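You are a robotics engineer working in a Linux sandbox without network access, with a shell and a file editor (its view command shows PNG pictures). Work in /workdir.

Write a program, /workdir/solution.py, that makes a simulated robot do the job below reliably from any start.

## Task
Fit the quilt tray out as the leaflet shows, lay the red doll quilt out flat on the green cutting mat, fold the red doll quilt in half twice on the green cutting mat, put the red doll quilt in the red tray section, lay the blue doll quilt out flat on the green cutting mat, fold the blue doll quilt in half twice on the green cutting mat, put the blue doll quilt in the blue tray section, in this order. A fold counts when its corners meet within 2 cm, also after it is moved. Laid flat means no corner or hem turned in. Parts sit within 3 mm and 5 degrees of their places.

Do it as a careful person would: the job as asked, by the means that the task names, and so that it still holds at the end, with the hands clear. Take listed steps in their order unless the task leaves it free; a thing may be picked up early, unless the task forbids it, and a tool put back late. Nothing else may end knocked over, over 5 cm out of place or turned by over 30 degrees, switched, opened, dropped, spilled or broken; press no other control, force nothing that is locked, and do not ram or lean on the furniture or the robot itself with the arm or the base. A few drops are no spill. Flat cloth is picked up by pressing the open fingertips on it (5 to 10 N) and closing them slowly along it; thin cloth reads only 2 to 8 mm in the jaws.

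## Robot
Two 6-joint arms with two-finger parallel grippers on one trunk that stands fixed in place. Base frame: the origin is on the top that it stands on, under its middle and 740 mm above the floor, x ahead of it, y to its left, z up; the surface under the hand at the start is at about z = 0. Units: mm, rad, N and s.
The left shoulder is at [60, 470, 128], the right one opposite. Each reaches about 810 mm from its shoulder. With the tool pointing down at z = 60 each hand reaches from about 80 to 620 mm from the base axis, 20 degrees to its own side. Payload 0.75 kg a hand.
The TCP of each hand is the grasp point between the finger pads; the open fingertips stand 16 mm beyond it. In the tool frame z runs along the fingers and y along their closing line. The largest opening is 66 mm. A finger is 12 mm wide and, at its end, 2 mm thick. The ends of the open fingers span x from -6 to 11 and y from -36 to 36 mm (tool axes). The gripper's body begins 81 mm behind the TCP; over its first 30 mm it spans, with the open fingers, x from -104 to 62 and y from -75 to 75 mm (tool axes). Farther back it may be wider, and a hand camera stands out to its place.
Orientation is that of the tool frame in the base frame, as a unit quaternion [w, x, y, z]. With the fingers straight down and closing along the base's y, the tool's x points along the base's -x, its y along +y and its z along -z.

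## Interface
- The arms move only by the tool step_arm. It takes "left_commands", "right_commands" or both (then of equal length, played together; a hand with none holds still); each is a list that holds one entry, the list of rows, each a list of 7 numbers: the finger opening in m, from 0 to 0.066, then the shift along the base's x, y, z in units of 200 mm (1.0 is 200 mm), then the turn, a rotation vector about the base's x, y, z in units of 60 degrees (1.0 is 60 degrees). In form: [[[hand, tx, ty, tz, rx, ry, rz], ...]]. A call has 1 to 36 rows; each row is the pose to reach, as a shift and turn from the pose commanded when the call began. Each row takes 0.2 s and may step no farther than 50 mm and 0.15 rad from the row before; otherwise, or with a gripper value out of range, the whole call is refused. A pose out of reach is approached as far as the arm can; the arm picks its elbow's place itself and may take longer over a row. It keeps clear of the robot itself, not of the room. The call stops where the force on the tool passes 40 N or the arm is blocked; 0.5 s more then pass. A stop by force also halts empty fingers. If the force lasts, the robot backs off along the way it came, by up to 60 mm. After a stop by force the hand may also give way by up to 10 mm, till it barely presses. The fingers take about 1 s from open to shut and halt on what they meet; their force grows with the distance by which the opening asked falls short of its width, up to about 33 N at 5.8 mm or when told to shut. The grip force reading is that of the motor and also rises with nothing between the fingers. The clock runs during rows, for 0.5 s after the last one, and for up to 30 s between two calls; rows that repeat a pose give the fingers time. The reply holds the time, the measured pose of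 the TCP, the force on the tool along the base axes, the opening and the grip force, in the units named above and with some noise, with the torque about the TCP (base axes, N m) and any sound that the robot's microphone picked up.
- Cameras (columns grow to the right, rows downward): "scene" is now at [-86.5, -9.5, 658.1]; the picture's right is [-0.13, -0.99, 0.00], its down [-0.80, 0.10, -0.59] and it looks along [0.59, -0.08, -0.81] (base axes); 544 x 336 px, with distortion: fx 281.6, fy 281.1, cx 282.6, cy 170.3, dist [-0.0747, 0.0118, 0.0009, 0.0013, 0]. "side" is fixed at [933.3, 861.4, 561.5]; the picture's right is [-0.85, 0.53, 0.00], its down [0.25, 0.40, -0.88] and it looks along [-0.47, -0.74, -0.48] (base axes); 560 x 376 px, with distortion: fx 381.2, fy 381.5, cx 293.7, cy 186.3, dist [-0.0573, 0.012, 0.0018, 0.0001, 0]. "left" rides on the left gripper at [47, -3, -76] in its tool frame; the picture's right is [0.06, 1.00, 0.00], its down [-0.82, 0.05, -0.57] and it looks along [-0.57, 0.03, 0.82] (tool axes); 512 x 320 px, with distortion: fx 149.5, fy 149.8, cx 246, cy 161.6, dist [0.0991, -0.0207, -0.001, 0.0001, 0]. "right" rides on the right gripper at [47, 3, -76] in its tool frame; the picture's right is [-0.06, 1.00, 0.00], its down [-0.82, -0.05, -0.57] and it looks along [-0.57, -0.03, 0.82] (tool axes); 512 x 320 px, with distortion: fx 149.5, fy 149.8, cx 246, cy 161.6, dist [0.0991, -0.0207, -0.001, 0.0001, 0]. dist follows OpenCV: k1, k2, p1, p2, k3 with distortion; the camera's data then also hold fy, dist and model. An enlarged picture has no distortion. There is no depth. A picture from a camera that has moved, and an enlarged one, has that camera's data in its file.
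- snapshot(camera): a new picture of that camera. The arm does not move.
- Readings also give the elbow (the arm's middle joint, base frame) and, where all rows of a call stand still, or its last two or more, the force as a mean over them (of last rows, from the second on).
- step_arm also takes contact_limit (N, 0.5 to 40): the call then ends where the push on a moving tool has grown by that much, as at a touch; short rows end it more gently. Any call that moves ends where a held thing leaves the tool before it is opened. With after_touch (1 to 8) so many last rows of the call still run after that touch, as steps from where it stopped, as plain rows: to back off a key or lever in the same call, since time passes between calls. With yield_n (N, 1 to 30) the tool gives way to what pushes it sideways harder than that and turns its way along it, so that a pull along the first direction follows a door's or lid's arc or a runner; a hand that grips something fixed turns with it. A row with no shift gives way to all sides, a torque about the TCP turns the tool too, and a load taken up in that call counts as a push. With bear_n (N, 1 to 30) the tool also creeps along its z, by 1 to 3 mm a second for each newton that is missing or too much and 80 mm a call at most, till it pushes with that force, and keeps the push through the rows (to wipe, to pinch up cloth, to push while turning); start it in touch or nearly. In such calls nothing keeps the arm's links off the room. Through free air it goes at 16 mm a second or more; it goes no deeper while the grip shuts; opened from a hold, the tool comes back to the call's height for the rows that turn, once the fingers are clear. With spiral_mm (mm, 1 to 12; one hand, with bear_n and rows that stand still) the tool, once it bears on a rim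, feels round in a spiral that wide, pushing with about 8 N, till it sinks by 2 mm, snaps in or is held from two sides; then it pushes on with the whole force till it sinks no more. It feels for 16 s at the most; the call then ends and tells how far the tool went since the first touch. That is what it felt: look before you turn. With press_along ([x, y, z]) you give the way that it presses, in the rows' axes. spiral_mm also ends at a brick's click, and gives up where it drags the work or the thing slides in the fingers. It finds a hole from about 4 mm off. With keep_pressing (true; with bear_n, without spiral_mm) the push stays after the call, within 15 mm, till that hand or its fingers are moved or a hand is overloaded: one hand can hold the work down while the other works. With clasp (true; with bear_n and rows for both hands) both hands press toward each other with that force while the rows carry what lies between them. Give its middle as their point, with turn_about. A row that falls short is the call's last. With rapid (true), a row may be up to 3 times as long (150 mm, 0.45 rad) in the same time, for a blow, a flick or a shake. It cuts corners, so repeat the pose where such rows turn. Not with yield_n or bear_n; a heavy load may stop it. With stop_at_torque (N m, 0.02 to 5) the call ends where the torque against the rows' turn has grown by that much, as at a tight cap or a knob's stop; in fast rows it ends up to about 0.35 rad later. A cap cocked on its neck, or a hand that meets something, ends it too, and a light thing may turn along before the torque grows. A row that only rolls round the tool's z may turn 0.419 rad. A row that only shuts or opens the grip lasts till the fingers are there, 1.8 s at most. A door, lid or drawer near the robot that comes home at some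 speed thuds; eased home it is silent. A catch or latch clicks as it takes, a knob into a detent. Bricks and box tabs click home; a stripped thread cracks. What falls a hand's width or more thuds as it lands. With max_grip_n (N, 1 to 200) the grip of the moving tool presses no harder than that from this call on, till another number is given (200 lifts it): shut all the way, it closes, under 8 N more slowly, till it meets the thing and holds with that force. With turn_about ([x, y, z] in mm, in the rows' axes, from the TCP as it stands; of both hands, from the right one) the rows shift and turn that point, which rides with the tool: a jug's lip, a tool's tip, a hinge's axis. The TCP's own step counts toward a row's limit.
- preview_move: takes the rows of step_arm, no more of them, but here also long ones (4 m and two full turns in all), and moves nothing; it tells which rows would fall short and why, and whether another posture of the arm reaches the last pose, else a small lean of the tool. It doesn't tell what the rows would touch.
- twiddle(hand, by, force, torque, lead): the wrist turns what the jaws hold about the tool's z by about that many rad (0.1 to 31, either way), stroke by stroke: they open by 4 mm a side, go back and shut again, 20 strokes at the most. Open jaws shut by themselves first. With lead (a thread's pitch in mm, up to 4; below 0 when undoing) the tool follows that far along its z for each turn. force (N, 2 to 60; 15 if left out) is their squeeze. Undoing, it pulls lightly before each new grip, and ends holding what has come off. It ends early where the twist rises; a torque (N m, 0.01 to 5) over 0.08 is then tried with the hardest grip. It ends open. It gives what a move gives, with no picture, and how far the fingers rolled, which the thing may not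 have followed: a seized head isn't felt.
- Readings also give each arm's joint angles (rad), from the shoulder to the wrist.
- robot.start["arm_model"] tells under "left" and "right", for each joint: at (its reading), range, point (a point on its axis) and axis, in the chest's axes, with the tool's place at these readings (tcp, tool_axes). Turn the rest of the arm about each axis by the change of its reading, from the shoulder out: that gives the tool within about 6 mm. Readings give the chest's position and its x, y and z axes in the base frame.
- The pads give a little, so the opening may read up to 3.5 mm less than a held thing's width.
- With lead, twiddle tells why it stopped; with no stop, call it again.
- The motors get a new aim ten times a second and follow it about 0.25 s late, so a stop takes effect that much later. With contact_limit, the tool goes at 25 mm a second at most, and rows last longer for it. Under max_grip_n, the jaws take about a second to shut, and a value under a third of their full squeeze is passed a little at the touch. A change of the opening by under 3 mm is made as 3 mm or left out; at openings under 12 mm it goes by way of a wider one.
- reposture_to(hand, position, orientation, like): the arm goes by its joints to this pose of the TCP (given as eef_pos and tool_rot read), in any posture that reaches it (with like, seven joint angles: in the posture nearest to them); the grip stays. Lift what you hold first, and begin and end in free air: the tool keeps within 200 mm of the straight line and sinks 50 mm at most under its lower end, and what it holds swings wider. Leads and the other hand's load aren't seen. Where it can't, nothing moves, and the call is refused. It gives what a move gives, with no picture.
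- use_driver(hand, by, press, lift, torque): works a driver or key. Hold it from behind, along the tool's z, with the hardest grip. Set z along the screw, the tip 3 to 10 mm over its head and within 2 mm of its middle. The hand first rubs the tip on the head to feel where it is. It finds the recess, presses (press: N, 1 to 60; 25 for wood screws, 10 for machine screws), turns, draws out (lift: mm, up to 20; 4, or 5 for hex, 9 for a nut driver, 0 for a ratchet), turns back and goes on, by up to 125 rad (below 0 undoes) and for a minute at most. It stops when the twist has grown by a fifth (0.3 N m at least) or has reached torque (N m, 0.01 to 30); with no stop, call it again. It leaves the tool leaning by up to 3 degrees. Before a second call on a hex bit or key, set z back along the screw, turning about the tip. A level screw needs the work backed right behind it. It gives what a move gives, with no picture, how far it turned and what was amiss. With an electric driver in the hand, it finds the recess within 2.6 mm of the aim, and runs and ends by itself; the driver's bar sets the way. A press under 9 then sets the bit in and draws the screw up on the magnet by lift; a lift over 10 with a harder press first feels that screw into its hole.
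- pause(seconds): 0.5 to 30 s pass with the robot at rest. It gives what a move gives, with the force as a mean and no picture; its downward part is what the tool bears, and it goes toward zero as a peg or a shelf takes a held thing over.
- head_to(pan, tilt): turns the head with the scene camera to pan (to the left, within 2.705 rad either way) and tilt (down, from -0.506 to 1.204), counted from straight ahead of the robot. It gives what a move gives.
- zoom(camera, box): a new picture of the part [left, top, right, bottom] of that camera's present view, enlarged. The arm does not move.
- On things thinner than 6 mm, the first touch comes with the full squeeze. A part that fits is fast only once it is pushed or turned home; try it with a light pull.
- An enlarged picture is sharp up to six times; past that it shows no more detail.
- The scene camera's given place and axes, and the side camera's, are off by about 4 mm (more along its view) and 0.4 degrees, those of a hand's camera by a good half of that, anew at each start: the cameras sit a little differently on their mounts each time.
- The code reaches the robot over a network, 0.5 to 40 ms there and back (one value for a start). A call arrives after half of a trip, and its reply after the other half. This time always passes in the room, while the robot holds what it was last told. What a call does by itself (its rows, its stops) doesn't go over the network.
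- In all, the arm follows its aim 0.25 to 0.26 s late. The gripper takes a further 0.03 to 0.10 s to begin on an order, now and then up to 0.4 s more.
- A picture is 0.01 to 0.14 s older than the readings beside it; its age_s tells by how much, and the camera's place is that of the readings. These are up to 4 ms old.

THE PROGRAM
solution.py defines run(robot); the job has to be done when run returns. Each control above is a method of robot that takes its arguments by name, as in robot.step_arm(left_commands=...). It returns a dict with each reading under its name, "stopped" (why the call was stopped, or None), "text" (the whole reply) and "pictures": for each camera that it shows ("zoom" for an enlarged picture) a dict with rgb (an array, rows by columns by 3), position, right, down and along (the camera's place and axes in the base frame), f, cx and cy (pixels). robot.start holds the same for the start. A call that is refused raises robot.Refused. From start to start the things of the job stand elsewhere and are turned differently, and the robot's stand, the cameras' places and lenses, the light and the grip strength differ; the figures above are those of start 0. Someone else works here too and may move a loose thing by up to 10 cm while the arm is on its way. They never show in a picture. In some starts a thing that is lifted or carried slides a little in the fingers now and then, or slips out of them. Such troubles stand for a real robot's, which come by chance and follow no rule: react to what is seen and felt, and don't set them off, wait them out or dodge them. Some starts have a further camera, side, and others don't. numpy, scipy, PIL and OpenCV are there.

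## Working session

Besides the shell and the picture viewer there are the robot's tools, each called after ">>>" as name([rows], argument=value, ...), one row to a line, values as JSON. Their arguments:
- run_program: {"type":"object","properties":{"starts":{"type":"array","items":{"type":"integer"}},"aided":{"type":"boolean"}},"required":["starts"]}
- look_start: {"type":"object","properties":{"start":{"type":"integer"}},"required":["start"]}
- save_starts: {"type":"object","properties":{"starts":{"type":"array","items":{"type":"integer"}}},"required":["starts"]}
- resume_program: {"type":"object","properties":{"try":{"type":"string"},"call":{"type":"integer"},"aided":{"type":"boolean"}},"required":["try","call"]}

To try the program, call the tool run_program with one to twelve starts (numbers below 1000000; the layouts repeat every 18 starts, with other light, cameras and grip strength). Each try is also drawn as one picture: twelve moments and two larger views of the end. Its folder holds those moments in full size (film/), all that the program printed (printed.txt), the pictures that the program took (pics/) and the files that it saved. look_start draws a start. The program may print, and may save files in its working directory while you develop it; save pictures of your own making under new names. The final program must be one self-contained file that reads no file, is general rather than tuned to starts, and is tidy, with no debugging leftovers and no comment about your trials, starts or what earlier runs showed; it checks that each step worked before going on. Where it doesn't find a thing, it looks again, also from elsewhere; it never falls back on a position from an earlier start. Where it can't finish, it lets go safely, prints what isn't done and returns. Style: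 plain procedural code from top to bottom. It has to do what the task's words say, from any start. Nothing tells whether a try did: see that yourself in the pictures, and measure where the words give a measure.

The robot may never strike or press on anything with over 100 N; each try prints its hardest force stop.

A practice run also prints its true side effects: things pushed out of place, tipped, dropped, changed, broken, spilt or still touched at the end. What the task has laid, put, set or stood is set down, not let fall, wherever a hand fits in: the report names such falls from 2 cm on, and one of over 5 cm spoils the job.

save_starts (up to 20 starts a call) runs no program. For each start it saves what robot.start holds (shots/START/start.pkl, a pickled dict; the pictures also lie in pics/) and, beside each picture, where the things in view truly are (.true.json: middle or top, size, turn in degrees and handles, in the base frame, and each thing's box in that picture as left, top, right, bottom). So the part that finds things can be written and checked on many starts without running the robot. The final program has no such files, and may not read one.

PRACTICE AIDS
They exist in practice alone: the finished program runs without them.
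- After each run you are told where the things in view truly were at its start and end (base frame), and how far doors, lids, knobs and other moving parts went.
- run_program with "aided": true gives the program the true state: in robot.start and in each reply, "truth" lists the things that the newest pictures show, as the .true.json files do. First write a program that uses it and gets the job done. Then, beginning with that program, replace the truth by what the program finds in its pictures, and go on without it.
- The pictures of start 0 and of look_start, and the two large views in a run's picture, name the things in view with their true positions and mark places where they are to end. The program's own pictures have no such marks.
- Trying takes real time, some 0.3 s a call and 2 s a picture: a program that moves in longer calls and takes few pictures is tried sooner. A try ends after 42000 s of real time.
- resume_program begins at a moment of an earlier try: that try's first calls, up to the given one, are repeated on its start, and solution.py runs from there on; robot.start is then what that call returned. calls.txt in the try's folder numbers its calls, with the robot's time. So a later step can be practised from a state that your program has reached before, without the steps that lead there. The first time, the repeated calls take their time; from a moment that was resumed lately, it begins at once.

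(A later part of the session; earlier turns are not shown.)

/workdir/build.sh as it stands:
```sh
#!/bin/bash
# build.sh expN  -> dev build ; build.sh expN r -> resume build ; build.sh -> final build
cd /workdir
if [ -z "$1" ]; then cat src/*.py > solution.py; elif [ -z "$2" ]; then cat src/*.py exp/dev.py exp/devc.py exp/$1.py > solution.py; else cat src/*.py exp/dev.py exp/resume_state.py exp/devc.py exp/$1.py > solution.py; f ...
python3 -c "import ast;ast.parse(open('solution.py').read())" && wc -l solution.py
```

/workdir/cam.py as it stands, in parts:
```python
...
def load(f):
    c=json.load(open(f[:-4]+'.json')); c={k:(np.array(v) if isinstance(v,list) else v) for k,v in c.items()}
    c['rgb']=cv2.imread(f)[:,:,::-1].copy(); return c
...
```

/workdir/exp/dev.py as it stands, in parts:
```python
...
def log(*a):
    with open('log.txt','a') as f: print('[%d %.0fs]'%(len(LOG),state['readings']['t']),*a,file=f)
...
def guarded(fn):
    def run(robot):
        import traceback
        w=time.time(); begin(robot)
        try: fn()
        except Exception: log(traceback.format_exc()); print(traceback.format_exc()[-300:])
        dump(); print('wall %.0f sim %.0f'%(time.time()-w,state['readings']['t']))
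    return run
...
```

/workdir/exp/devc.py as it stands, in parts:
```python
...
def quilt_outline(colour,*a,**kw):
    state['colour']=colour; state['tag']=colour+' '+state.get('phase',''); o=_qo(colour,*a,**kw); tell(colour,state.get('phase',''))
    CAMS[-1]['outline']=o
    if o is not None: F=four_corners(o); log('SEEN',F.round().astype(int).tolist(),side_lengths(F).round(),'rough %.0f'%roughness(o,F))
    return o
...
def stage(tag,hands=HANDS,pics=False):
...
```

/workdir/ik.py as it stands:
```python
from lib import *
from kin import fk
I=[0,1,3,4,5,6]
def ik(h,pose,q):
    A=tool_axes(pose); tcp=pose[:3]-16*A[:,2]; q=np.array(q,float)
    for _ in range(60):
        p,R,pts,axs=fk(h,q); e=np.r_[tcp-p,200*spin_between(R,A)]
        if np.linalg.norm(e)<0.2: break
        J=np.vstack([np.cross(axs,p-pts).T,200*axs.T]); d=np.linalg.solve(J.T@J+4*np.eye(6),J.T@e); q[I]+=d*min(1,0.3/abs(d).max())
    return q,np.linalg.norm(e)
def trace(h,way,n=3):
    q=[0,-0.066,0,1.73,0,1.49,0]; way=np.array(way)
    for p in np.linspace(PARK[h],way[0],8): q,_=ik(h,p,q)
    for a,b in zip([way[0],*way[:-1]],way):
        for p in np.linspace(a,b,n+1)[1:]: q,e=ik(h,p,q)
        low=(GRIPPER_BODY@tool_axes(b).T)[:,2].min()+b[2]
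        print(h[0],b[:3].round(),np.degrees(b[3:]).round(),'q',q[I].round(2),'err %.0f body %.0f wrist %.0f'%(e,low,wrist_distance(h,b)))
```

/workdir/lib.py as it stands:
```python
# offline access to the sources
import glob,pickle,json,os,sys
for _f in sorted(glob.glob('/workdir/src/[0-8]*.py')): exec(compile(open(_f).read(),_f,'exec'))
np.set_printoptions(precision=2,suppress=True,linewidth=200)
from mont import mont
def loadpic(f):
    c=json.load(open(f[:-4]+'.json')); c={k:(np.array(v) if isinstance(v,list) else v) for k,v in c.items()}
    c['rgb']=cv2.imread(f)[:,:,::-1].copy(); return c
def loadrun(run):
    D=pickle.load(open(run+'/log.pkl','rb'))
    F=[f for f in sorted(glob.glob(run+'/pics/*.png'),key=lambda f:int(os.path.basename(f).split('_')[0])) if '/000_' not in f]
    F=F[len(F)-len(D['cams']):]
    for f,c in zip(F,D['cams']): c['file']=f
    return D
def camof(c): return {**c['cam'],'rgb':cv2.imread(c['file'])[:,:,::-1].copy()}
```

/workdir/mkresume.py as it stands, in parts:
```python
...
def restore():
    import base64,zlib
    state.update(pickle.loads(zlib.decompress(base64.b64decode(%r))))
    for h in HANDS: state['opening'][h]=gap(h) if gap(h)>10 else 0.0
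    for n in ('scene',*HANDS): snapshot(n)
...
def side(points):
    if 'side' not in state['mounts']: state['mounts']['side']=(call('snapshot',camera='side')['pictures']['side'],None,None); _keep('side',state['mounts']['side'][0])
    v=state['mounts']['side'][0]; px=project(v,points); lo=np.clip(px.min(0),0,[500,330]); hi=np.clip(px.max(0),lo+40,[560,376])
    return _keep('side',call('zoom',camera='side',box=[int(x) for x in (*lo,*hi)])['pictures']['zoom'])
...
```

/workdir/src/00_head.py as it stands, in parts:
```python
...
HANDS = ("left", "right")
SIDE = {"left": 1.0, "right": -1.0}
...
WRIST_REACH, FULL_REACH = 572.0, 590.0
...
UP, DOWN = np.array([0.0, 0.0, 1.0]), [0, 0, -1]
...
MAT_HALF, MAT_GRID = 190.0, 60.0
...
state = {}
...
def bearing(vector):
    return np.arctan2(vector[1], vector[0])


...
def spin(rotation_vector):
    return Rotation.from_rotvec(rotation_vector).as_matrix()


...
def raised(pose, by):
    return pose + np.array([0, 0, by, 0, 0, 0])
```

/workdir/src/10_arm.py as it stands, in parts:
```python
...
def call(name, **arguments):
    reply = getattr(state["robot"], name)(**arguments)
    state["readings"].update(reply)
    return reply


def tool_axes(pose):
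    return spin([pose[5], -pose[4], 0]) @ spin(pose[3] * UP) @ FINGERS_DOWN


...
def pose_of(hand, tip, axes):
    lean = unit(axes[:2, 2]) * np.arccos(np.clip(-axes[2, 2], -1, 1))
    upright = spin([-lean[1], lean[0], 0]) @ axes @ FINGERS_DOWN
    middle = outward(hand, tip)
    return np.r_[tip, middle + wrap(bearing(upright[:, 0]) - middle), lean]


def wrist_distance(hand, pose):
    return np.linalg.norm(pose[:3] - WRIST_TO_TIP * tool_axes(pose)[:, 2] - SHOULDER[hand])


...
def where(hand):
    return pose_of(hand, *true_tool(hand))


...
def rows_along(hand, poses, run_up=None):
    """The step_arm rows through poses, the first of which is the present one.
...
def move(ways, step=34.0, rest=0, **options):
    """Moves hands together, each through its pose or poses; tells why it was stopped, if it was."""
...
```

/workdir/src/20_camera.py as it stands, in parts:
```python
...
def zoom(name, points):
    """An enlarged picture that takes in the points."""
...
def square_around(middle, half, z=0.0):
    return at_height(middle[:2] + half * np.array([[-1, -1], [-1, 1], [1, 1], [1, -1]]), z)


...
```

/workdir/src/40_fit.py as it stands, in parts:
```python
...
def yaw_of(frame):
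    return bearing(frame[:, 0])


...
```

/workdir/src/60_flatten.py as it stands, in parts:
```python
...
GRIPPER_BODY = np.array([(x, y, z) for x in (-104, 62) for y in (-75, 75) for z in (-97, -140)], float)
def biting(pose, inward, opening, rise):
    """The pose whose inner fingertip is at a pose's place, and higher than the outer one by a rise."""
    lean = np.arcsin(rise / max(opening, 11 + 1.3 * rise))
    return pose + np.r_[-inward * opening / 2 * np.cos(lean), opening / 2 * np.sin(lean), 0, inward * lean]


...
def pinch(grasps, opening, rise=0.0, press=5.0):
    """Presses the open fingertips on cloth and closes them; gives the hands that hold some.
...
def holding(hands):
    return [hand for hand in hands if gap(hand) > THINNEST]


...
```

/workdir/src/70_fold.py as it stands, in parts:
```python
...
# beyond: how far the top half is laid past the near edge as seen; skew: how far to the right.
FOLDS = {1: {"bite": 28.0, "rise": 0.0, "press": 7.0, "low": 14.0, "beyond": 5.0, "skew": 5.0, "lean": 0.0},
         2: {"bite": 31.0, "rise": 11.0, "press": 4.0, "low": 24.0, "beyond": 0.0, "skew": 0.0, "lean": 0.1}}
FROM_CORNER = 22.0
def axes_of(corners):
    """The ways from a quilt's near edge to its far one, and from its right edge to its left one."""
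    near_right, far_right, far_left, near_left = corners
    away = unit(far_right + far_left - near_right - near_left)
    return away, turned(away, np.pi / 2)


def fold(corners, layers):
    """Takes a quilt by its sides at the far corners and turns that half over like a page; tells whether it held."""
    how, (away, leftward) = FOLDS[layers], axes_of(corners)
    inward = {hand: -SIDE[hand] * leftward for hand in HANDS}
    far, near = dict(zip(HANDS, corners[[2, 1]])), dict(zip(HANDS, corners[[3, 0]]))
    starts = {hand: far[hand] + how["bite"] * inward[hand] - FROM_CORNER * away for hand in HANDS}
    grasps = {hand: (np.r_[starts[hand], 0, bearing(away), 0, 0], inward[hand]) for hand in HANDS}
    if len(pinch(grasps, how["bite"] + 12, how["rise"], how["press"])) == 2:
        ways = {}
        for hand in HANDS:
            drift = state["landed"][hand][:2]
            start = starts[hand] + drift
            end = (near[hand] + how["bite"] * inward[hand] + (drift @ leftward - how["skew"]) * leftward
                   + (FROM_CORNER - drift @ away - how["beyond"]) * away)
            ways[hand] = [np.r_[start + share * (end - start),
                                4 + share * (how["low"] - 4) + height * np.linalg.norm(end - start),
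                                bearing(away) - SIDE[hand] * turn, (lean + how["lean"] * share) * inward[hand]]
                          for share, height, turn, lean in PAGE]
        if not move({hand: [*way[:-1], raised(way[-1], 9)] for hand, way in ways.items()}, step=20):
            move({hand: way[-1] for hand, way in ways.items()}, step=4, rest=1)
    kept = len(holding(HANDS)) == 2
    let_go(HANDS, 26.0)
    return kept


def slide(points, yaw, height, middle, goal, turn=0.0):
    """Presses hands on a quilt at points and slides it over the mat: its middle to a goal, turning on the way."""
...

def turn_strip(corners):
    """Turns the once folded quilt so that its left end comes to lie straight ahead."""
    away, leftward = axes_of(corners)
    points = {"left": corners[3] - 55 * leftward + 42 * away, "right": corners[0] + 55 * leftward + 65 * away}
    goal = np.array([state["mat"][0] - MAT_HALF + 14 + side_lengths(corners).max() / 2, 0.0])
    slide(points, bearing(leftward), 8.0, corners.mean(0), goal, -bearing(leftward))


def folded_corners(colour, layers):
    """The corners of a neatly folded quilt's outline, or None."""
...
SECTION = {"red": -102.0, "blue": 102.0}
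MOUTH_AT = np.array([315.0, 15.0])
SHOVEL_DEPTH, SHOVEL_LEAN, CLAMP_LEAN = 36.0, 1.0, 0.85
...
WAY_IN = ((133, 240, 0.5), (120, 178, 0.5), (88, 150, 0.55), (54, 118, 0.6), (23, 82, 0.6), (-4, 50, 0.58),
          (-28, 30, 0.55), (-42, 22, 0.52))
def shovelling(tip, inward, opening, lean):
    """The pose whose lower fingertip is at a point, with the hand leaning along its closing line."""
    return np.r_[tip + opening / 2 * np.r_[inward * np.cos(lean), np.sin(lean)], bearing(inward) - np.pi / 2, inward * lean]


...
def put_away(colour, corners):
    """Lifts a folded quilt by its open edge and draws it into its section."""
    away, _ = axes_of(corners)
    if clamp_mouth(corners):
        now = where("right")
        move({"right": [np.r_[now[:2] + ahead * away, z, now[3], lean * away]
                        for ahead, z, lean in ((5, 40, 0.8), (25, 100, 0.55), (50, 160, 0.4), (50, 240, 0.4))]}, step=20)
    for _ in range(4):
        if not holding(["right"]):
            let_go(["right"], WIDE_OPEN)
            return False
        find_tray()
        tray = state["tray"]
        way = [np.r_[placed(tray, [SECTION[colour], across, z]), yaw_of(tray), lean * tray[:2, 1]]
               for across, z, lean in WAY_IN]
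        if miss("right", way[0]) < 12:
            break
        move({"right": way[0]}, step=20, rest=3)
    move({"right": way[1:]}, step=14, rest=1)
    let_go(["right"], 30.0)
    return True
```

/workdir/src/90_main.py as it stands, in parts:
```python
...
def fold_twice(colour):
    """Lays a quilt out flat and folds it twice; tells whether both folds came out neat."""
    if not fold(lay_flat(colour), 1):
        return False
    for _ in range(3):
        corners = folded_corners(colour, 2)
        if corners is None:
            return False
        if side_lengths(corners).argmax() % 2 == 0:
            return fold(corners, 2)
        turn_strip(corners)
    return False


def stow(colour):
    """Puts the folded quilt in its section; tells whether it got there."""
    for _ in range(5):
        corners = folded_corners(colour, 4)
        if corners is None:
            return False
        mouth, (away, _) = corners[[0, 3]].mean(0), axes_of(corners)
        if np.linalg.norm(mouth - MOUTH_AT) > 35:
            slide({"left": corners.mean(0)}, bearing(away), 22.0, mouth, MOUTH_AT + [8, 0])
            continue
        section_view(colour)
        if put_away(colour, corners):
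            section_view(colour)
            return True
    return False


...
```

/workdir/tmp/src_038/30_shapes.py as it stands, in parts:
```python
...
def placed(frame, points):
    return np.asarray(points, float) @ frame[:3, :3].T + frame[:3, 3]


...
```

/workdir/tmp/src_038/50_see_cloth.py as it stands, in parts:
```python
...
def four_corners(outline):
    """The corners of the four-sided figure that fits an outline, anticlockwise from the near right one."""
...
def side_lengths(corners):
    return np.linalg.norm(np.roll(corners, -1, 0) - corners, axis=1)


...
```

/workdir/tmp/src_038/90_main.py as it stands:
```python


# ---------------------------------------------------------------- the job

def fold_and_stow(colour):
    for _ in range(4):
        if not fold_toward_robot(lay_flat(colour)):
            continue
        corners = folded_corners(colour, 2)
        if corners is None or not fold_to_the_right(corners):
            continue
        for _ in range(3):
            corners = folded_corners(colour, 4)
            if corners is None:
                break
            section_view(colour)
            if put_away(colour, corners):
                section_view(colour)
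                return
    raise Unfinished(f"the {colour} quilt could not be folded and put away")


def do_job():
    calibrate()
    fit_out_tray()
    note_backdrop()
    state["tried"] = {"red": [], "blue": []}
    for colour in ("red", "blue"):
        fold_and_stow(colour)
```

```bash
cd /workdir; sed -n 1,110p tmp/src_038/70_fold.py; cat exp/f8.py 2>/dev/null | head -30; tail -12 runs/041_start2/solution.py; grep -E "TRUE|STAGE" runs/041_start2/log.txt | cut -c1-330; python3 - <<'E'
import pickle
s=pickle.load(open('/workdir/shots/0/start.pkl','rb')); print(s['arm_model']['right']['range'])
E
```

```text
# ---------------------------------------------------------------- folding

ARC = ((0.03, 0.09), (0.12, 0.22), (0.3, 0.35), (0.5, 0.39), (0.7, 0.33), (0.88, 0.19), (0.97, 0.08), (1, 0))
SKEW = 9.0


def fold_toward_robot(corners):
    """Lays the far hem on the near one with both hands; tells whether they kept hold of it."""
    near_right, far_right, far_left, near_left = corners
    inward, along = unit(near_right + near_left - far_right - far_left), unit(near_left - near_right)
    grasps = hem_grasps(far_left, far_right, inward)
    if len(pinch(grasps, BITE + 12)) == 2:
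        starts = np.array([grasps[hand][0][:2] for hand in HANDS])
        ends = np.array([near_left - INSET * along, near_right + INSET * along]) - SKEW * along - (BITE + 3) * inward
        length = np.linalg.norm(ends - starts, axis=1).mean()
        carry([facing(*(starts + share * (ends - starts)), 18 * share + height * length, 0.45 * share)
               for share, height in ARC], step=20, rest=1)
    kept = len(holding(HANDS)) == 2
    let_go(HANDS)
    return kept


def fold_to_the_right(corners):
    """Lays the left end of the once folded quilt on its right end; tells whether the hand kept hold of it."""
    near_right, far_right, far_left, near_left = corners
    inward = unit(near_right - near_left)
    start = near_left + 62 * unit(far_left - near_left) + 25 * inward
    end = near_right + 62 * unit(far_right - near_right) - 29 * inward
    yaw = bearing(inward) + np.pi / 2
    if pinch({"left": (np.r_[start, 0, yaw, 0, 0], inward)}, 40.0, rise=11.0, press=4.0):
        length, way = np.linalg.norm(end - start), []
        for angle in np.linspace(0.25, np.pi, 12):
            share = (1 - np.cos(angle)) / 2
            point = at_height(start + share * (end - start), 16 + 14 * share + 0.42 * length * np.sin(angle))
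            way.append(np.r_[point, yaw, inward * 0.45 * max(0, 1 - share / 0.3)])
        move({"left": way}, step=20, rest=1)
    kept = bool(holding(["left"]))
    grip(["left"], 34.0)
    move({"left": [where("left") + np.r_[15 * inward, z, 0, 0, 0] for z in (20, 70)]}, step=12)
    return kept


def folded_corners(colour, layers):
    """The corners of a neatly folded quilt's outline, or None."""
    outline = quilt_outline(colour, 8 + 4 * layers)
    if outline is None:
        return None
    corners = four_corners(outline)
    sides = side_lengths(corners)
    least, most = (SHORT_SIDE - 12, LONG_SIDE + 24) if layers == 2 else (125, 175)
    neat = 118 < min(sides[::2]) <= max(sides[::2]) < 165 and least < min(sides[1::2]) <= max(sides[1::2]) < most
    return corners if neat and roughness(outline, corners) < 16 else None


# ---------------------------------------------------------------- putting a quilt away

SECTION = {"red": -102.0, "blue": 102.0}
SCOOP = {"share": 0.5, "bite": 24.0, "opening": 48.0, "rise": 28.0, "press": 5.0}
# The way in over the tray's left wall: distance from the tray's middle line, height and lean.
WAY_IN = ((125, 240, 0.5), (112, 178, 0.5), (80, 150, 0.55), (46, 118, 0.6), (15, 82, 0.6), (-12, 50, 0.55),
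          (-36, 30, 0.45), (-50, 22, 0.4))


def section_view(colour):
    park()
    return zoom("scene", square_around(placed(state["tray"], [SECTION[colour], 0, 0]), 150, 25.0))


def put_away(colour, corners):
    """Takes a folded quilt by its first crease, where the layers hang together, and draws it into its section."""
    near_right, far_right, far_left, near_left = corners
    inward = unit(near_right + near_left - far_right - far_left)
    tip = far_right + SCOOP["share"] * (far_left - far_right) + SCOOP["bite"] * inward
    grasp = np.r_[tip, 0, bearing(-inward) + np.pi / 2, 0, 0]
    if pinch({FITTER: (grasp, inward)}, SCOOP["opening"], SCOOP["rise"], SCOOP["press"]):
        move({FITTER: [grasp + np.r_[ahead * inward, z, 0, lean * inward]
                       for ahead, z, lean in ((0, 40, 0.55), (15, 100, 0.45), (40, 160, 0.45), (40, 240, 0.45))]}, step=20)
    middle = SECTION[colour] + (corners.mean(0) - tip) @ turned(inward, np.pi / 2)
    for _ in range(4):
        if not holding([FITTER]):
            let_go([FITTER], WIDE_OPEN)
            return False
        find_tray()
        tray = state["tray"]
        way = [np.r_[placed(tray, [middle, across, z]), yaw_of(tray), lean * tray[:2, 1]] for across, z, lean in WAY_IN]
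        if miss(FITTER, way[0]) < 12:
            break
        move({FITTER: way[0]}, step=22, rest=3)
    move({FITTER: way[1:]}, step=14, rest=1)
    let_go([FITTER], 30.0)
    return True
    peek('red','swung'); side(square_around(goal,200,60))
    move({h:raised(where(h),50) for h in HANDS},step=15); state['phase']='swing'
def turn_strip(c):
    nr,fr,fl,nl=c; along=unit(nl-nr); across=turned(along,-np.pi/2); L=np.linalg.norm(nl-nr)
    swing([nl-55*along+42*across,nr+55*along+65*across],c.mean(0),np.array([state['mat'][0]-MAT_HALF+5+L/2,0]),-bearing(along),12,bearing(along))
def main():
    restore(); m=state['mat'][:2]
    c=corners_of('red'); fold('red',c,1,0.85,skew=9.,pics=True)
    turn_strip(corners_of('red',16))
    c=corners_of('red',16); fold('red',c,2,0.55,insets=(24,40),bite=25.,rise=11.,press=4.,high=0.45,low=24.,extra=4.,pics=True,opening=40.)
    c=corners_of('red',24); side(square_around(c.mean(0),110,10))
run=guarded(main)
[4 148s] TRUE red  [[170, 112, 3], [189, -181, 7], [467, -167, 6], [444, 128, 13]] open 1.0 top 13.0
[11 159s] TRUE red shut [[183, 118, 3], [197, -180, 7], [446, -167, 12], [428, 127, 2]] open 0.94 top 16.0
[11 159s] STAGE shut [('l', [428, 109, 4], [(3, [18, 1, 2]), (0, [19, -245, -2])], 4.6), ('r', [445, -152, 4], [(2, [15, 0, -8]), (1, [19, 249, -5])], 2.7)]
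[15 163s] TRUE red end [[184, 118, 4], [196, -180, 7], [210, -190, 24], [209, 107, 15]] open 0.53 top 24.0
[15 163s] STAGE end [('l', [208, 88, 16], [(3, [19, 0, 2]), (0, [30, -24, -9])], 4.6), ('r', [219, -173, 18], [(2, [16, 2, -11]), (1, [5, 23, -10])], 2.3)]
[18 164s] TRUE red open [[184, 118, 3], [196, -180, 7], [212, -182, 31], [199, 99, 35]] open 0.52 top 35.0
[18 164s] STAGE open [('l', [214, 87, 23], [(3, [13, -1, -19]), (0, [32, -35, -8])], 20.5), ('r', [226, -171, 27], [(2, [10, 6, -14]), (1, [8, 34, -10])], 19.8)]
[21 166s] TRUE red out [[184, 118, 3], [196, -180, 6], [206, -187, 8], [181, 102, 17]] open 0.53 top 18.0
[21 166s] STAGE out [('l', [169, 84, 61], [(3, [16, -25, 39]), (0, [32, -34, 51])], 20.5), ('r', [182, -175, 66], [(1, [7, 37, 50]), (2, [14, 29, 55])], 19.8)]
[24 173s] TRUE red fold1 [[184, 118, 3], [196, -180, 6], [206, -187, 8], [181, 102, 17]] open 0.53 top 18.0
[29 186s] TRUE red swung [[490, 60, 4], [195, 64, 7], [188, 55, 7], [475, 61, 18]] open 0.51 top 18.0
[33 191s] TRUE red swing [[491, 60, 3], [195, 64, 7], [187, 55, 8], [477, 62, 16]] open 0.52 top 17.0
[40 203s] TRUE red shut [[469, 56, 2], [201, 61, 7], [194, 52, 8], [471, 59, 16]] open 0.48 top 19.0
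[40 203s] STAGE shut [('l', [465, 35, 11], [(0, [21, 6, -8]), (3, [15, 2, -20])], 6.8), ('r', [469, -39, 10], [(0, [-62, -20, 70]), (3, [-74, -17, 62])], 7.2)]
[43 208s] TRUE red end pack at [176.  57.] order [1 2 0 3] d [[-7, -10], [37, 10], [28, 13]] z [ 7.  8. 20. 28.] top 32.0 SPREAD 48
[43 208s] STAGE end [('l', [210, 44, 26], [(0, [22, 0, -9]), (3, [17, -3, -20])], 3.8), ('r', [209, -29, 17], [(2, [-70, 31, 39]), (1, [-75, 25, 48])], 3.4)]
[46 210s] TRUE red open pack at [180.  58.] order [1 2 0 3] d [[-7, -10], [38, 7], [29, 12]] z [ 7.  8. 28. 29.] top 29.0 SPREAD 48
[46 210s] STAGE open [('l', [223, 45, 28], [(0, [14, -4, -15]), (3, [15, -11, -22])], 19.8), ('r', [218, -28, 20], [(2, [-71, 37, 40]), (0, [-76, -13, 52])], 20.1)]
[49 212s] TRUE red out pack at [179.  58.] order [1 2 3 0] d [[-7, -11], [22, 13], [35, 9]] z [ 7.  8. 12. 23.] top 28.0 SPREAD 47
[49 212s] STAGE out [('l', [197, 81, 68], [(0, [17, -10, 46]), (3, [22, -27, 45])], 19.8), ('r', [199, -70, 59], [(2, [-78, 39, 98]), (1, [-83, 32, 108])], 20.1)]
[52 218s] TRUE red fold2 pack at [179.  58.] order [1 2 3 0] d [[-7, -11], [22, 13], [35, 9]] z [ 7.  8. 12. 23.] top 28.0 SPREAD 47
[[-3.05433, 3.05433], [-1.81514, 1.22173], [0.0, 0.0], [0.03491, 3.10669], [-3.05433, 3.05433], [-1.8326, 2.19911], [-3.05433, 3.05433]]
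```

```bash
cd /workdir; python3 - <<'E'
import re
p='src/10_arm.py'; s=open(p).read()
s=s.replace('''    state["readings"].update(reply)
    return reply
''','''    state["readings"].update(reply)
    if not reply["stopped"] and "out of reach" in reply["text"]:
        return {**reply, "stopped": "out of reach"}
    return reply
''')
open(p,'w').write(s)
p='src/70_fold.py'; s=open(p).read()
s=s.replace('''FOLDS = {1: {"bite": 28.0, "rise": 0.0, "press": 7.0, "low": 14.0, "beyond": 5.0, "skew": 5.0, "lean": 0.0},
         2: {"bite": 31.0, "rise": 11.0, "press": 4.0, "low": 24.0, "beyond": 0.0, "skew": 0.0, "lean": 0.1}}''',
'''FOLDS = {1: {"bite": 28.0, "rise": 0.0, "press": 7.0, "low": 14.0, "beyond": 5.0, "skew": 0.0, "lean": 0.0, "pull": 7.0},
         2: {"bite": 28.0, "rise": 7.0, "press": 7.0, "low": 24.0, "beyond": 0.0, "skew": 0.0, "lean": 0.1, "pull": 7.0}}''')
s=s.replace('''(near[hand] + how["bite"] * inward[hand] + (drift''','''(near[hand] + (how["bite"] - how["pull"]) * inward[hand] + (drift''')
s=s.replace('''def turn_strip(corners):
    """Turns the once folded quilt so that its left end comes to lie straight ahead."""
    away, leftward = axes_of(corners)
    points = {"left": corners[3] - 55 * leftward + 42 * away, "right": corners[0] + 55 * leftward + 65 * away}
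    goal = np.array([state["mat"][0] - MAT_HALF + 14 + side_lengths(corners).max() / 2, 0.0])
    slide(points, bearing(leftward), 8.0, corners.mean(0), goal, -bearing(leftward))''','''def turn_strip(corners, goal=None, direction=0.0):
    """Turns the once folded quilt so that its left end comes to lie straight ahead."""
    away, leftward = axes_of(corners)
    points = {"left": corners[3] - 55 * leftward + 42 * away, "right": corners[0] + 55 * leftward + 65 * away}
    if goal is None:
        goal = np.array([state["mat"][0] - MAT_HALF + 14 + side_lengths(corners).max() / 2, 0.0])
    slide(points, bearing(leftward), 8.0, corners.mean(0), goal, direction - bearing(leftward))''')
s=s.replace('''# The way in over the tray's left wall''','''# The way in over the tray's right wall''')
s=s.replace('''bearing(inward) - np.pi / 2, inward * lean]''','''bearing(inward) + np.pi / 2, inward * lean]''')
s=s.replace('''way = [np.r_[placed(tray, [SECTION[colour], across, z]), yaw_of(tray), lean * tray[:2, 1]]''','''way = [np.r_[placed(tray, [SECTION[colour], -across, z]), yaw_of(tray), -lean * tray[:2, 1]]''')
open(p,'w').write(s)
E
cat > tmp/t.py <<'E'
from ik import *
away=np.array([1.,0]); now=shovelling(np.r_[351,15,0.],away,0,0.85)
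for tx,ty in ((276,-360),(480,-410)):
  w=[raised(now,100),now]+[np.r_[now[:2] + ahead * away, z, now[3], lean * away] for ahead, z, lean in ((5, 40, 0.8), (25, 100, 0.55), (50, 160, 0.4), (50, 240, 0.4))]
  w+=[np.r_[tx,ty-a,z,0,0,-l] for a,z,l in WAY_IN]; trace('right',w,8)
E
python3 tmp/t.py; python3 - <<'E'
import json,glob
for s in (0,1,2,3):
    T=json.load(open(glob.glob(f'/workdir/shots/{s}/pics/*scene*.true.json')[0]))
    T=T if isinstance(T,list) else T.get('things',T)
    print(s,[(t['name'],t.get('top',t.get('centre'))) for t in T])
E
```

```text
r [351.  15. 100.] [90. 49.  0.] q [ 1.31  0.6   1.31 -0.92  1.16  0.1 ] err 0 body 108 wrist 515
r [351.  15.   0.] [90. 49.  0.] q [ 1.31  0.76  1.38 -1.01  1.02  0.31] err 0 body 8 wrist 502
r [356.  15.  40.] [90. 46.  0.] q [ 1.29  0.69  1.34 -0.91  1.06  0.16] err 0 body 54 wrist 509
r [376.  15. 100.] [90. 32.  0.] q [ 1.17  0.65  1.07 -0.54  1.23 -0.26] err 0 body 143 wrist 549
r [401.  15. 160.] [90. 23.  0.] q [ 1.08  0.79  0.57 -0.35  1.59 -0.53] err 0 body 220 wrist 595
r [401.  15. 240.] [90. 23.  0.] q [ 1.08  0.94  0.02 -0.36  1.95 -0.66] err 27 body 300 wrist 631
r [ 276. -493.  240.] [  0.   0. -29.] q [ 0.36  1.34 -1.59 -2.28  2.51 -1.98] err 0 body 289 wrist 380
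r [ 276. -480.  178.] [  0.   0. -29.] q [ 0.41  1.55 -1.77 -2.28  2.52 -1.93] err 0 body 227 wrist 336
r [ 276. -448.  150.] [  0.   0. -32.] q [ 0.56  1.68 -1.8  -2.28  2.52 -1.75] err 0 body 193 wrist 328
r [ 276. -414.  118.] [  0.   0. -34.] q [ 0.69  1.82 -1.81 -2.25  2.55 -1.56] err 0 body 156 wrist 327
r [ 276. -383.   82.] [  0.   0. -34.] q [ 0.77  1.94 -1.8  -2.16  2.63 -1.36] err 0 body 120 wrist 328
r [ 276. -356.   50.] [  0.   0. -33.] q [ 0.82  2.04 -1.78 -2.02  2.72 -1.14] err 0 body 90 wrist 333
r [ 276. -332.   30.] [  0.   0. -32.] q [ 0.86  2.08 -1.75 -1.85  2.78 -0.93] err 0 body 73 wrist 342
r [ 276. -318.   22.] [  0.   0. -30.] q [ 0.88  2.09 -1.73 -1.73  2.81 -0.8 ] err 0 body 69 wrist 347
r [351.  15. 100.] [90. 49.  0.] q [ 1.31  0.6   1.31 -0.92  1.16  0.1 ] err 0 body 108 wrist 515
r [351.  15.   0.] [90. 49.  0.] q [ 1.31  0.76  1.38 -1.01  1.02  0.31] err 0 body 8 wrist 502
r [356.  15.  40.] [90. 46.  0.] q [ 1.29  0.69  1.34 -0.91  1.06  0.16] err 0 body 54 wrist 509
r [376.  15. 100.] [90. 32.  0.] q [ 1.17  0.65  1.07 -0.54  1.23 -0.26] err 0 body 143 wrist 549
r [401.  15. 160.] [90. 23.  0.] q [ 1.08  0.79  0.57 -0.35  1.59 -0.53] err 0 body 220 wrist 595
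r [401.  15. 240.] [90. 23.  0.] q [ 1.08  0.94  0.02 -0.36  1.95 -0.66] err 27 body 300 wrist 631
r [ 480. -543.  240.] [  0.   0. -29.] q [ 0.07  1.29 -0.9  -1.    2.54 -0.82] err 0 body 289 wrist 518
r [ 480. -530.  178.] [  0.   0. -29.] q [ 0.1   1.49 -1.09 -1.01  2.54 -0.8 ] err 0 body 227 wrist 485
r [ 480. -498.  150.] [  0.   0. -32.] q [ 0.2   1.59 -1.14 -1.08  2.52 -0.76] err 0 body 193 wrist 476
r [ 480. -464.  118.] [  0.   0. -34.] q [ 0.3   1.68 -1.17 -1.12  2.5  -0.67] err 0 body 156 wrist 470
r [ 480. -433.   82.] [  0.   0. -34.] q [ 0.36  1.77 -1.18 -1.07  2.49 -0.54] err 0 body 120 wrist 468
r [ 480. -406.   50.] [  0.   0. -33.] q [ 0.41  1.83 -1.17 -0.98  2.49 -0.39] err 0 body 90 wrist 469
r [ 480. -382.   30.] [  0.   0. -32.] q [ 0.45  1.86 -1.15 -0.89  2.49 -0.27] err 0 body 73 wrist 473
r [ 480. -368.   22.] [  0.   0. -30.] q [ 0.46  1.86 -1.14 -0.83  2.49 -0.19] err 0 body 69 wrist 476
0 [('oak quilt tray', [379.0, -368.0, 25.0]), ('tray divider', [290.0, -195.0, 36.0]), ('cedar block', [420.0, -195.0, 24.0]), ('lavender block', [480.0, -195.0, 24.0]), ('cedar block', [540.0, -195.0, 24.0]), ('red doll quilt', [298.0, 268.0, 20.0]), ('green cutting mat', [380.0, 0.0, 0.0]), ('red tray section', [275.0, -373.0, 6.0]), ('blue doll quilt', [548.0, 261.0, 22.0]), ('blue tray section', [483.0, -362.0, 6.0]), ('fittings holder', [375.0, -195.0, 10.0])]
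1 [('oak quilt tray', [375.0, -366.0, 25.0]), ('tray divider', [290.0, -195.0, 36.0]), ('cedar block', [420.0, -195.0, 24.0]), ('lavender block', [480.0, -195.0, 24.0]), ('cedar block', [540.0, -195.0, 24.0]), ('red doll quilt', [298.0, 268.0, 20.0]), ('green cutting mat', [380.0, 0.0, 0.0]), ('red tray section', [271.0, -365.0, 6.0]), ('blue doll quilt', [548.0, 261.0, 22.0]), ('blue tray section', [479.0, -368.0, 6.0]), ('fittings holder', [375.0, -195.0, 10.0])]
2 [('oak quilt tray', [382.0, -418.0, 25.0]), ('tray divider', [291.0, -233.0, 36.0]), ('cedar block', [421.0, -234.0, 24.0]), ('lavender block', [481.0, -234.0, 24.0]), ('cedar block', [541.0, -234.0, 24.0]), ('red doll quilt', [298.0, 218.0, 20.0]), ('green cutting mat', [380.0, -50.0, 0.0]), ('red tray section', [278.0, -416.0, 6.0]), ('blue doll quilt', [548.0, 211.0, 22.0]), ('blue tray section', [486.0, -420.0, 6.0]), ('fittings holder', [376.0, -233.0, 10.0])]
3 [('oak quilt tray', [373.0, -419.0, 25.0]), ('tray divider', [298.0, -246.0, 36.0]), ('cedar block', [428.0, -239.0, 24.0]), ('lavender block', [487.0, -235.0, 24.0]), ('cedar block', [547.0, -232.0, 24.0]), ('red doll quilt', [298.0, 218.0, 20.0]), ('green cutting mat', [380.0, -50.0, 0.0]), ('red tray section', [269.0, -418.0, 6.0]), ('blue doll quilt', [548.0, 211.0, 22.0]), ('blue tray section', [477.0, -419.0, 6.0]), ('fittings holder', [383.0, -241.0, 10.0])]
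```

View /workdir/start0/pics/000_side.png

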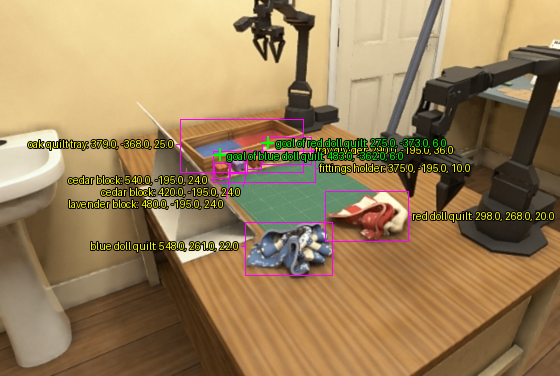

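```bash
cd /workdir; python3 - <<'E'
p='src/70_fold.py'; s=open(p).read()
s=s.replace('MOUTH_AT = np.array([315.0, 15.0])','MOUTH_AT = np.array([300.0, 5.0])')
s=s.replace('''        move({"right": [np.r_[now[:2] + ahead * away, z, now[3], lean * away]
                        for ahead, z, lean in ((5, 40, 0.8), (25, 100, 0.55), (50, 160, 0.4), (50, 240, 0.4))]}, step=20)''',
'''        move({"right": [np.r_[now[:2] + ahead * away + [0, aside], z, now[3], lean * away] for ahead, aside, z, lean
                        in ((5, 0, 40, 0.8), (20, 0, 100, 0.6), (30, -20, 160, 0.5), (30, -90, 240, 0.45))]}, step=20)''')
open(p,'w').write(s)
E
cat > exp/hfold.py <<'E'
def tilted(hand, pose, rotation_vector):
    return pose_of(hand, pose[:3], spin(rotation_vector) @ tool_axes(pose))
ARC = ((0.03, 0.09), (0.12, 0.22), (0.3, 0.35), (0.5, 0.39), (0.7, 0.33), (0.88, 0.19), (0.97, 0.08), (1, 0))
def end_fold(corners,hands,bite=25.,rise=9.,press=5.,held=14.,tilt=0.55,low=24.,layers=2):
    log('>> fold',layers,dict(kind='end%d'%len(hands),bite=bite,rise=rise,press=press,held=held,tilt=tilt)); state['doing']='f%d'%layers
    away,leftward=axes_of(corners); inward=-away
    far,near=dict(zip(HANDS,corners[[2,1]])),dict(zip(HANDS,corners[[3,0]]))
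    inset={'left':22.,'right':-36.} if len(hands)==2 else {'left':56.}
    starts={h:far[h]-inset[h]*leftward+bite*inward for h in hands}; ends={h:near[h]-inset[h]*leftward-held*inward for h in hands}
    grasps={}
    for h in hands:
        for lean in np.arange(0,0.85,0.03):
            pose=np.r_[starts[h],0,bearing(away)-SIDE[h]*np.pi/2,-SIDE[h]*leftward*lean]
            bulk=(-SIDE[h]*(GRIPPER_BODY@tool_axes(pose).T)[:,:2]@leftward).max()
            if wrist_distance(h,biting(pose,inward,0,rise))<WRIST_REACH and (len(hands)==1 or bulk<np.linalg.norm(starts['left']-starts['right'])/2-10): break
        grasps[h]=pose,inward
    if len(pinch(grasps,bite+14,rise,press))==len(hands):
        axis=np.cross(UP,np.r_[inward,0]); first=-np.arcsin(rise/(11+1.3*rise)); ways={}
        for h in hands:
            drift=state['landed'][h][:2]; a=starts[h]+drift; b=ends[h]+(drift@leftward)*leftward-(drift@away)*away
            ways[h]=[tilted(h,np.r_[a+s*(b-a),4+(low-4)*s+z*np.linalg.norm(b-a),grasps[h][0][3:]],axis*np.interp(s,(0,0.3,1),(first,0,tilt))) for s,z in ARC]
        if not move({h:[*w[:-1],raised(w[-1],9)] for h,w in ways.items()},step=20): move({h:w[-1] for h,w in ways.items()},step=4,rest=1)
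    kept=len(holding(hands))==len(hands)
    stage('f%dend'%layers,list(hands)); commands={}; ws=np.linspace(0,24,5)
    for h in hands:
        now=where(h); y=tool_axes(now)[:,1]; y=y*np.sign(y[2])
        rows=rows_along(h,[now+np.r_[y*w/2,0,0,0] for w in [*ws,24,24]])
        commands[h+'_commands']=[[[w/1000,*r[1:]] for w,r in zip([*ws[1:],24],rows)]]; state['opening'][h]=24.
    call('step_arm',**commands)
    move({h:where(h)-np.r_[60*tool_axes(where(h))[:,2],0,0,0] for h in hands},step=15)
    state['doing']=None; state['phase']='fold%d'%layers
    return kept
def closeups(colour,layers,corners):
    state['tag']=colour+' close%d'%layers
    for k in ((0,3) if layers==2 else (3,)): zoom('scene',square_around(corners[k],60,10))
E
cat > exp/h1.py <<'E'
def main():
    restore(); state['pics']=True
    c=folded_corners('red',2)
    end_fold(c,HANDS)
    c=four_corners(quilt_outline('red',24)); side(square_around(c.mean(0),110,10))
    log(stow('red')); side(square_around(placed(state['tray'],[-102,0,0]),140,30))
run=guarded(main)
E
sed -i 's/for _ in range(5):\n        corners = folded_corners(colour, 4)/XX/' src/90_main.py; python3 - <<'E'
p='/workdir/src/90_main.py'; s=open(p).read()
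s=s.replace('''    for _ in range(5):
        corners = folded_corners(colour, 4)''','''    for _ in range(3):
        corners = folded_corners(colour, 4)''').replace("MOUTH_AT + [8, 0])","MOUTH_AT + [8, 0], -bearing(away))")
open(p,'w').write(s)
E
cat exp/hfold.py exp/h1.py > exp/_h.py; ./build.sh _h r; sed -n 28,34p runs/043_start2/calls.txt | cut -c1-150; wc -l runs/043_start2/calls.txt; grep -n "" runs/043_start2/calls.txt | sed -n '108,116p' | cut -c1-100
```

```text
1850 solution.py
28 39.8 s snapshot
29 42.8 s step_arm
30 42.8 s zoom
31 42.9 s snapshot
32 43.4 s zoom
33 43.5 s zoom
34 43.7 s zoom
216 runs/043_start2/calls.txt
108:108 186.5 s step_arm
109:109 191.5 s step_arm
110:110 192.8 s step_arm
111:111 196.9 s step_arm
112:112 196.9 s zoom
113:113 201.0 s step_arm
114:114 201.0 s zoom
115:115 202.3 s step_arm
116:116 204.2 s step_arm
```

>>> resume_program(try="043_start2", call=111, aided=true)

```text
start 2: the program ran to its end; ended at 286 s after 55 calls; force stops 0; side effects: none; picture: runs/044_start2/film.png
truly, at the start (base frame, mm): oak quilt tray middle [382.0, -418.0, 25.0], turned -91.0 degrees; tray divider middle [291.0, -233.0, 36.0], turned 0.0 degrees; cedar block middle [421.0, -234.0, 24.0], turned 0.0 degrees; lavender block middle [481.0, -234.0, 24.0], turned 0.0 degrees; cedar block middle [541.0, -234.0, 24.0], turned 0.0 degrees; red doll quilt middle [298.0, 218.0, 20.0], its own corners [[296.0, 214.0, 3.0], [377.0, 276.0, 10.0], [418.0, 149.0, 22.0], [221.0, 128.0, 3.0]], 35% lying open; green cutting mat top [380.0, -50.0, 0.0], turned -90.0 degrees; red tray section top [278.0, -416.0, 6.0], turned -91.0 degrees; blue doll quilt middle [548.0, 211.0, 22.0], its own corners [[460.0, 215.0, 3.0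], [576.0, 277.0, 3.0], [668.0, 195.0, 9.0], [546.0, 214.0, 74.0]], 28% lying open; blue tray section top [486.0, -420.0, 6.0], turned -91.0 degrees; fittings holder middle [376.0, -233.0, 10.0], turned -90.0 degrees
truly, at the end (base frame, mm): oak quilt tray middle [382.0, -415.0, 25.0], turned -92.0 degrees; tray divider middle [291.0, -237.0, 36.0], turned 0.0 degrees; cedar block middle [421.0, -234.0, 24.0], turned 0.0 degrees; lavender block middle [481.0, -234.0, 24.0], turned 0.0 degrees; cedar block middle [541.0, -234.0, 24.0], turned 0.0 degrees; red doll quilt middle [279.0, -408.0, 21.0], its own corners [[347.0, -346.0, 22.0], [296.0, -388.0, 9.0], [347.0, -350.0, 9.0], [348.0, -335.0, 9.0]], 27% lying open; green cutting mat top [380.0, -50.0, 0.0], turned -90.0 degrees; red tray section top [278.0, -411.0, 6.0], turned -92.0 degrees; blue doll quilt middle [548.0, 211.0, 22.0], its own corners [[460.0, 215.0, 3.0], [576.0, 277.0, 3.0], [668.0, 195.0, 9.0], [546.0, 214.0, 74.0]], 28% lying open; blue tray section top [486.0, -418.0, 6.0], turned -92.0 degrees; fittings holder middle [376.0, -233.0, 10.0], turned -90.0 degrees
wall 603 sim 286
```

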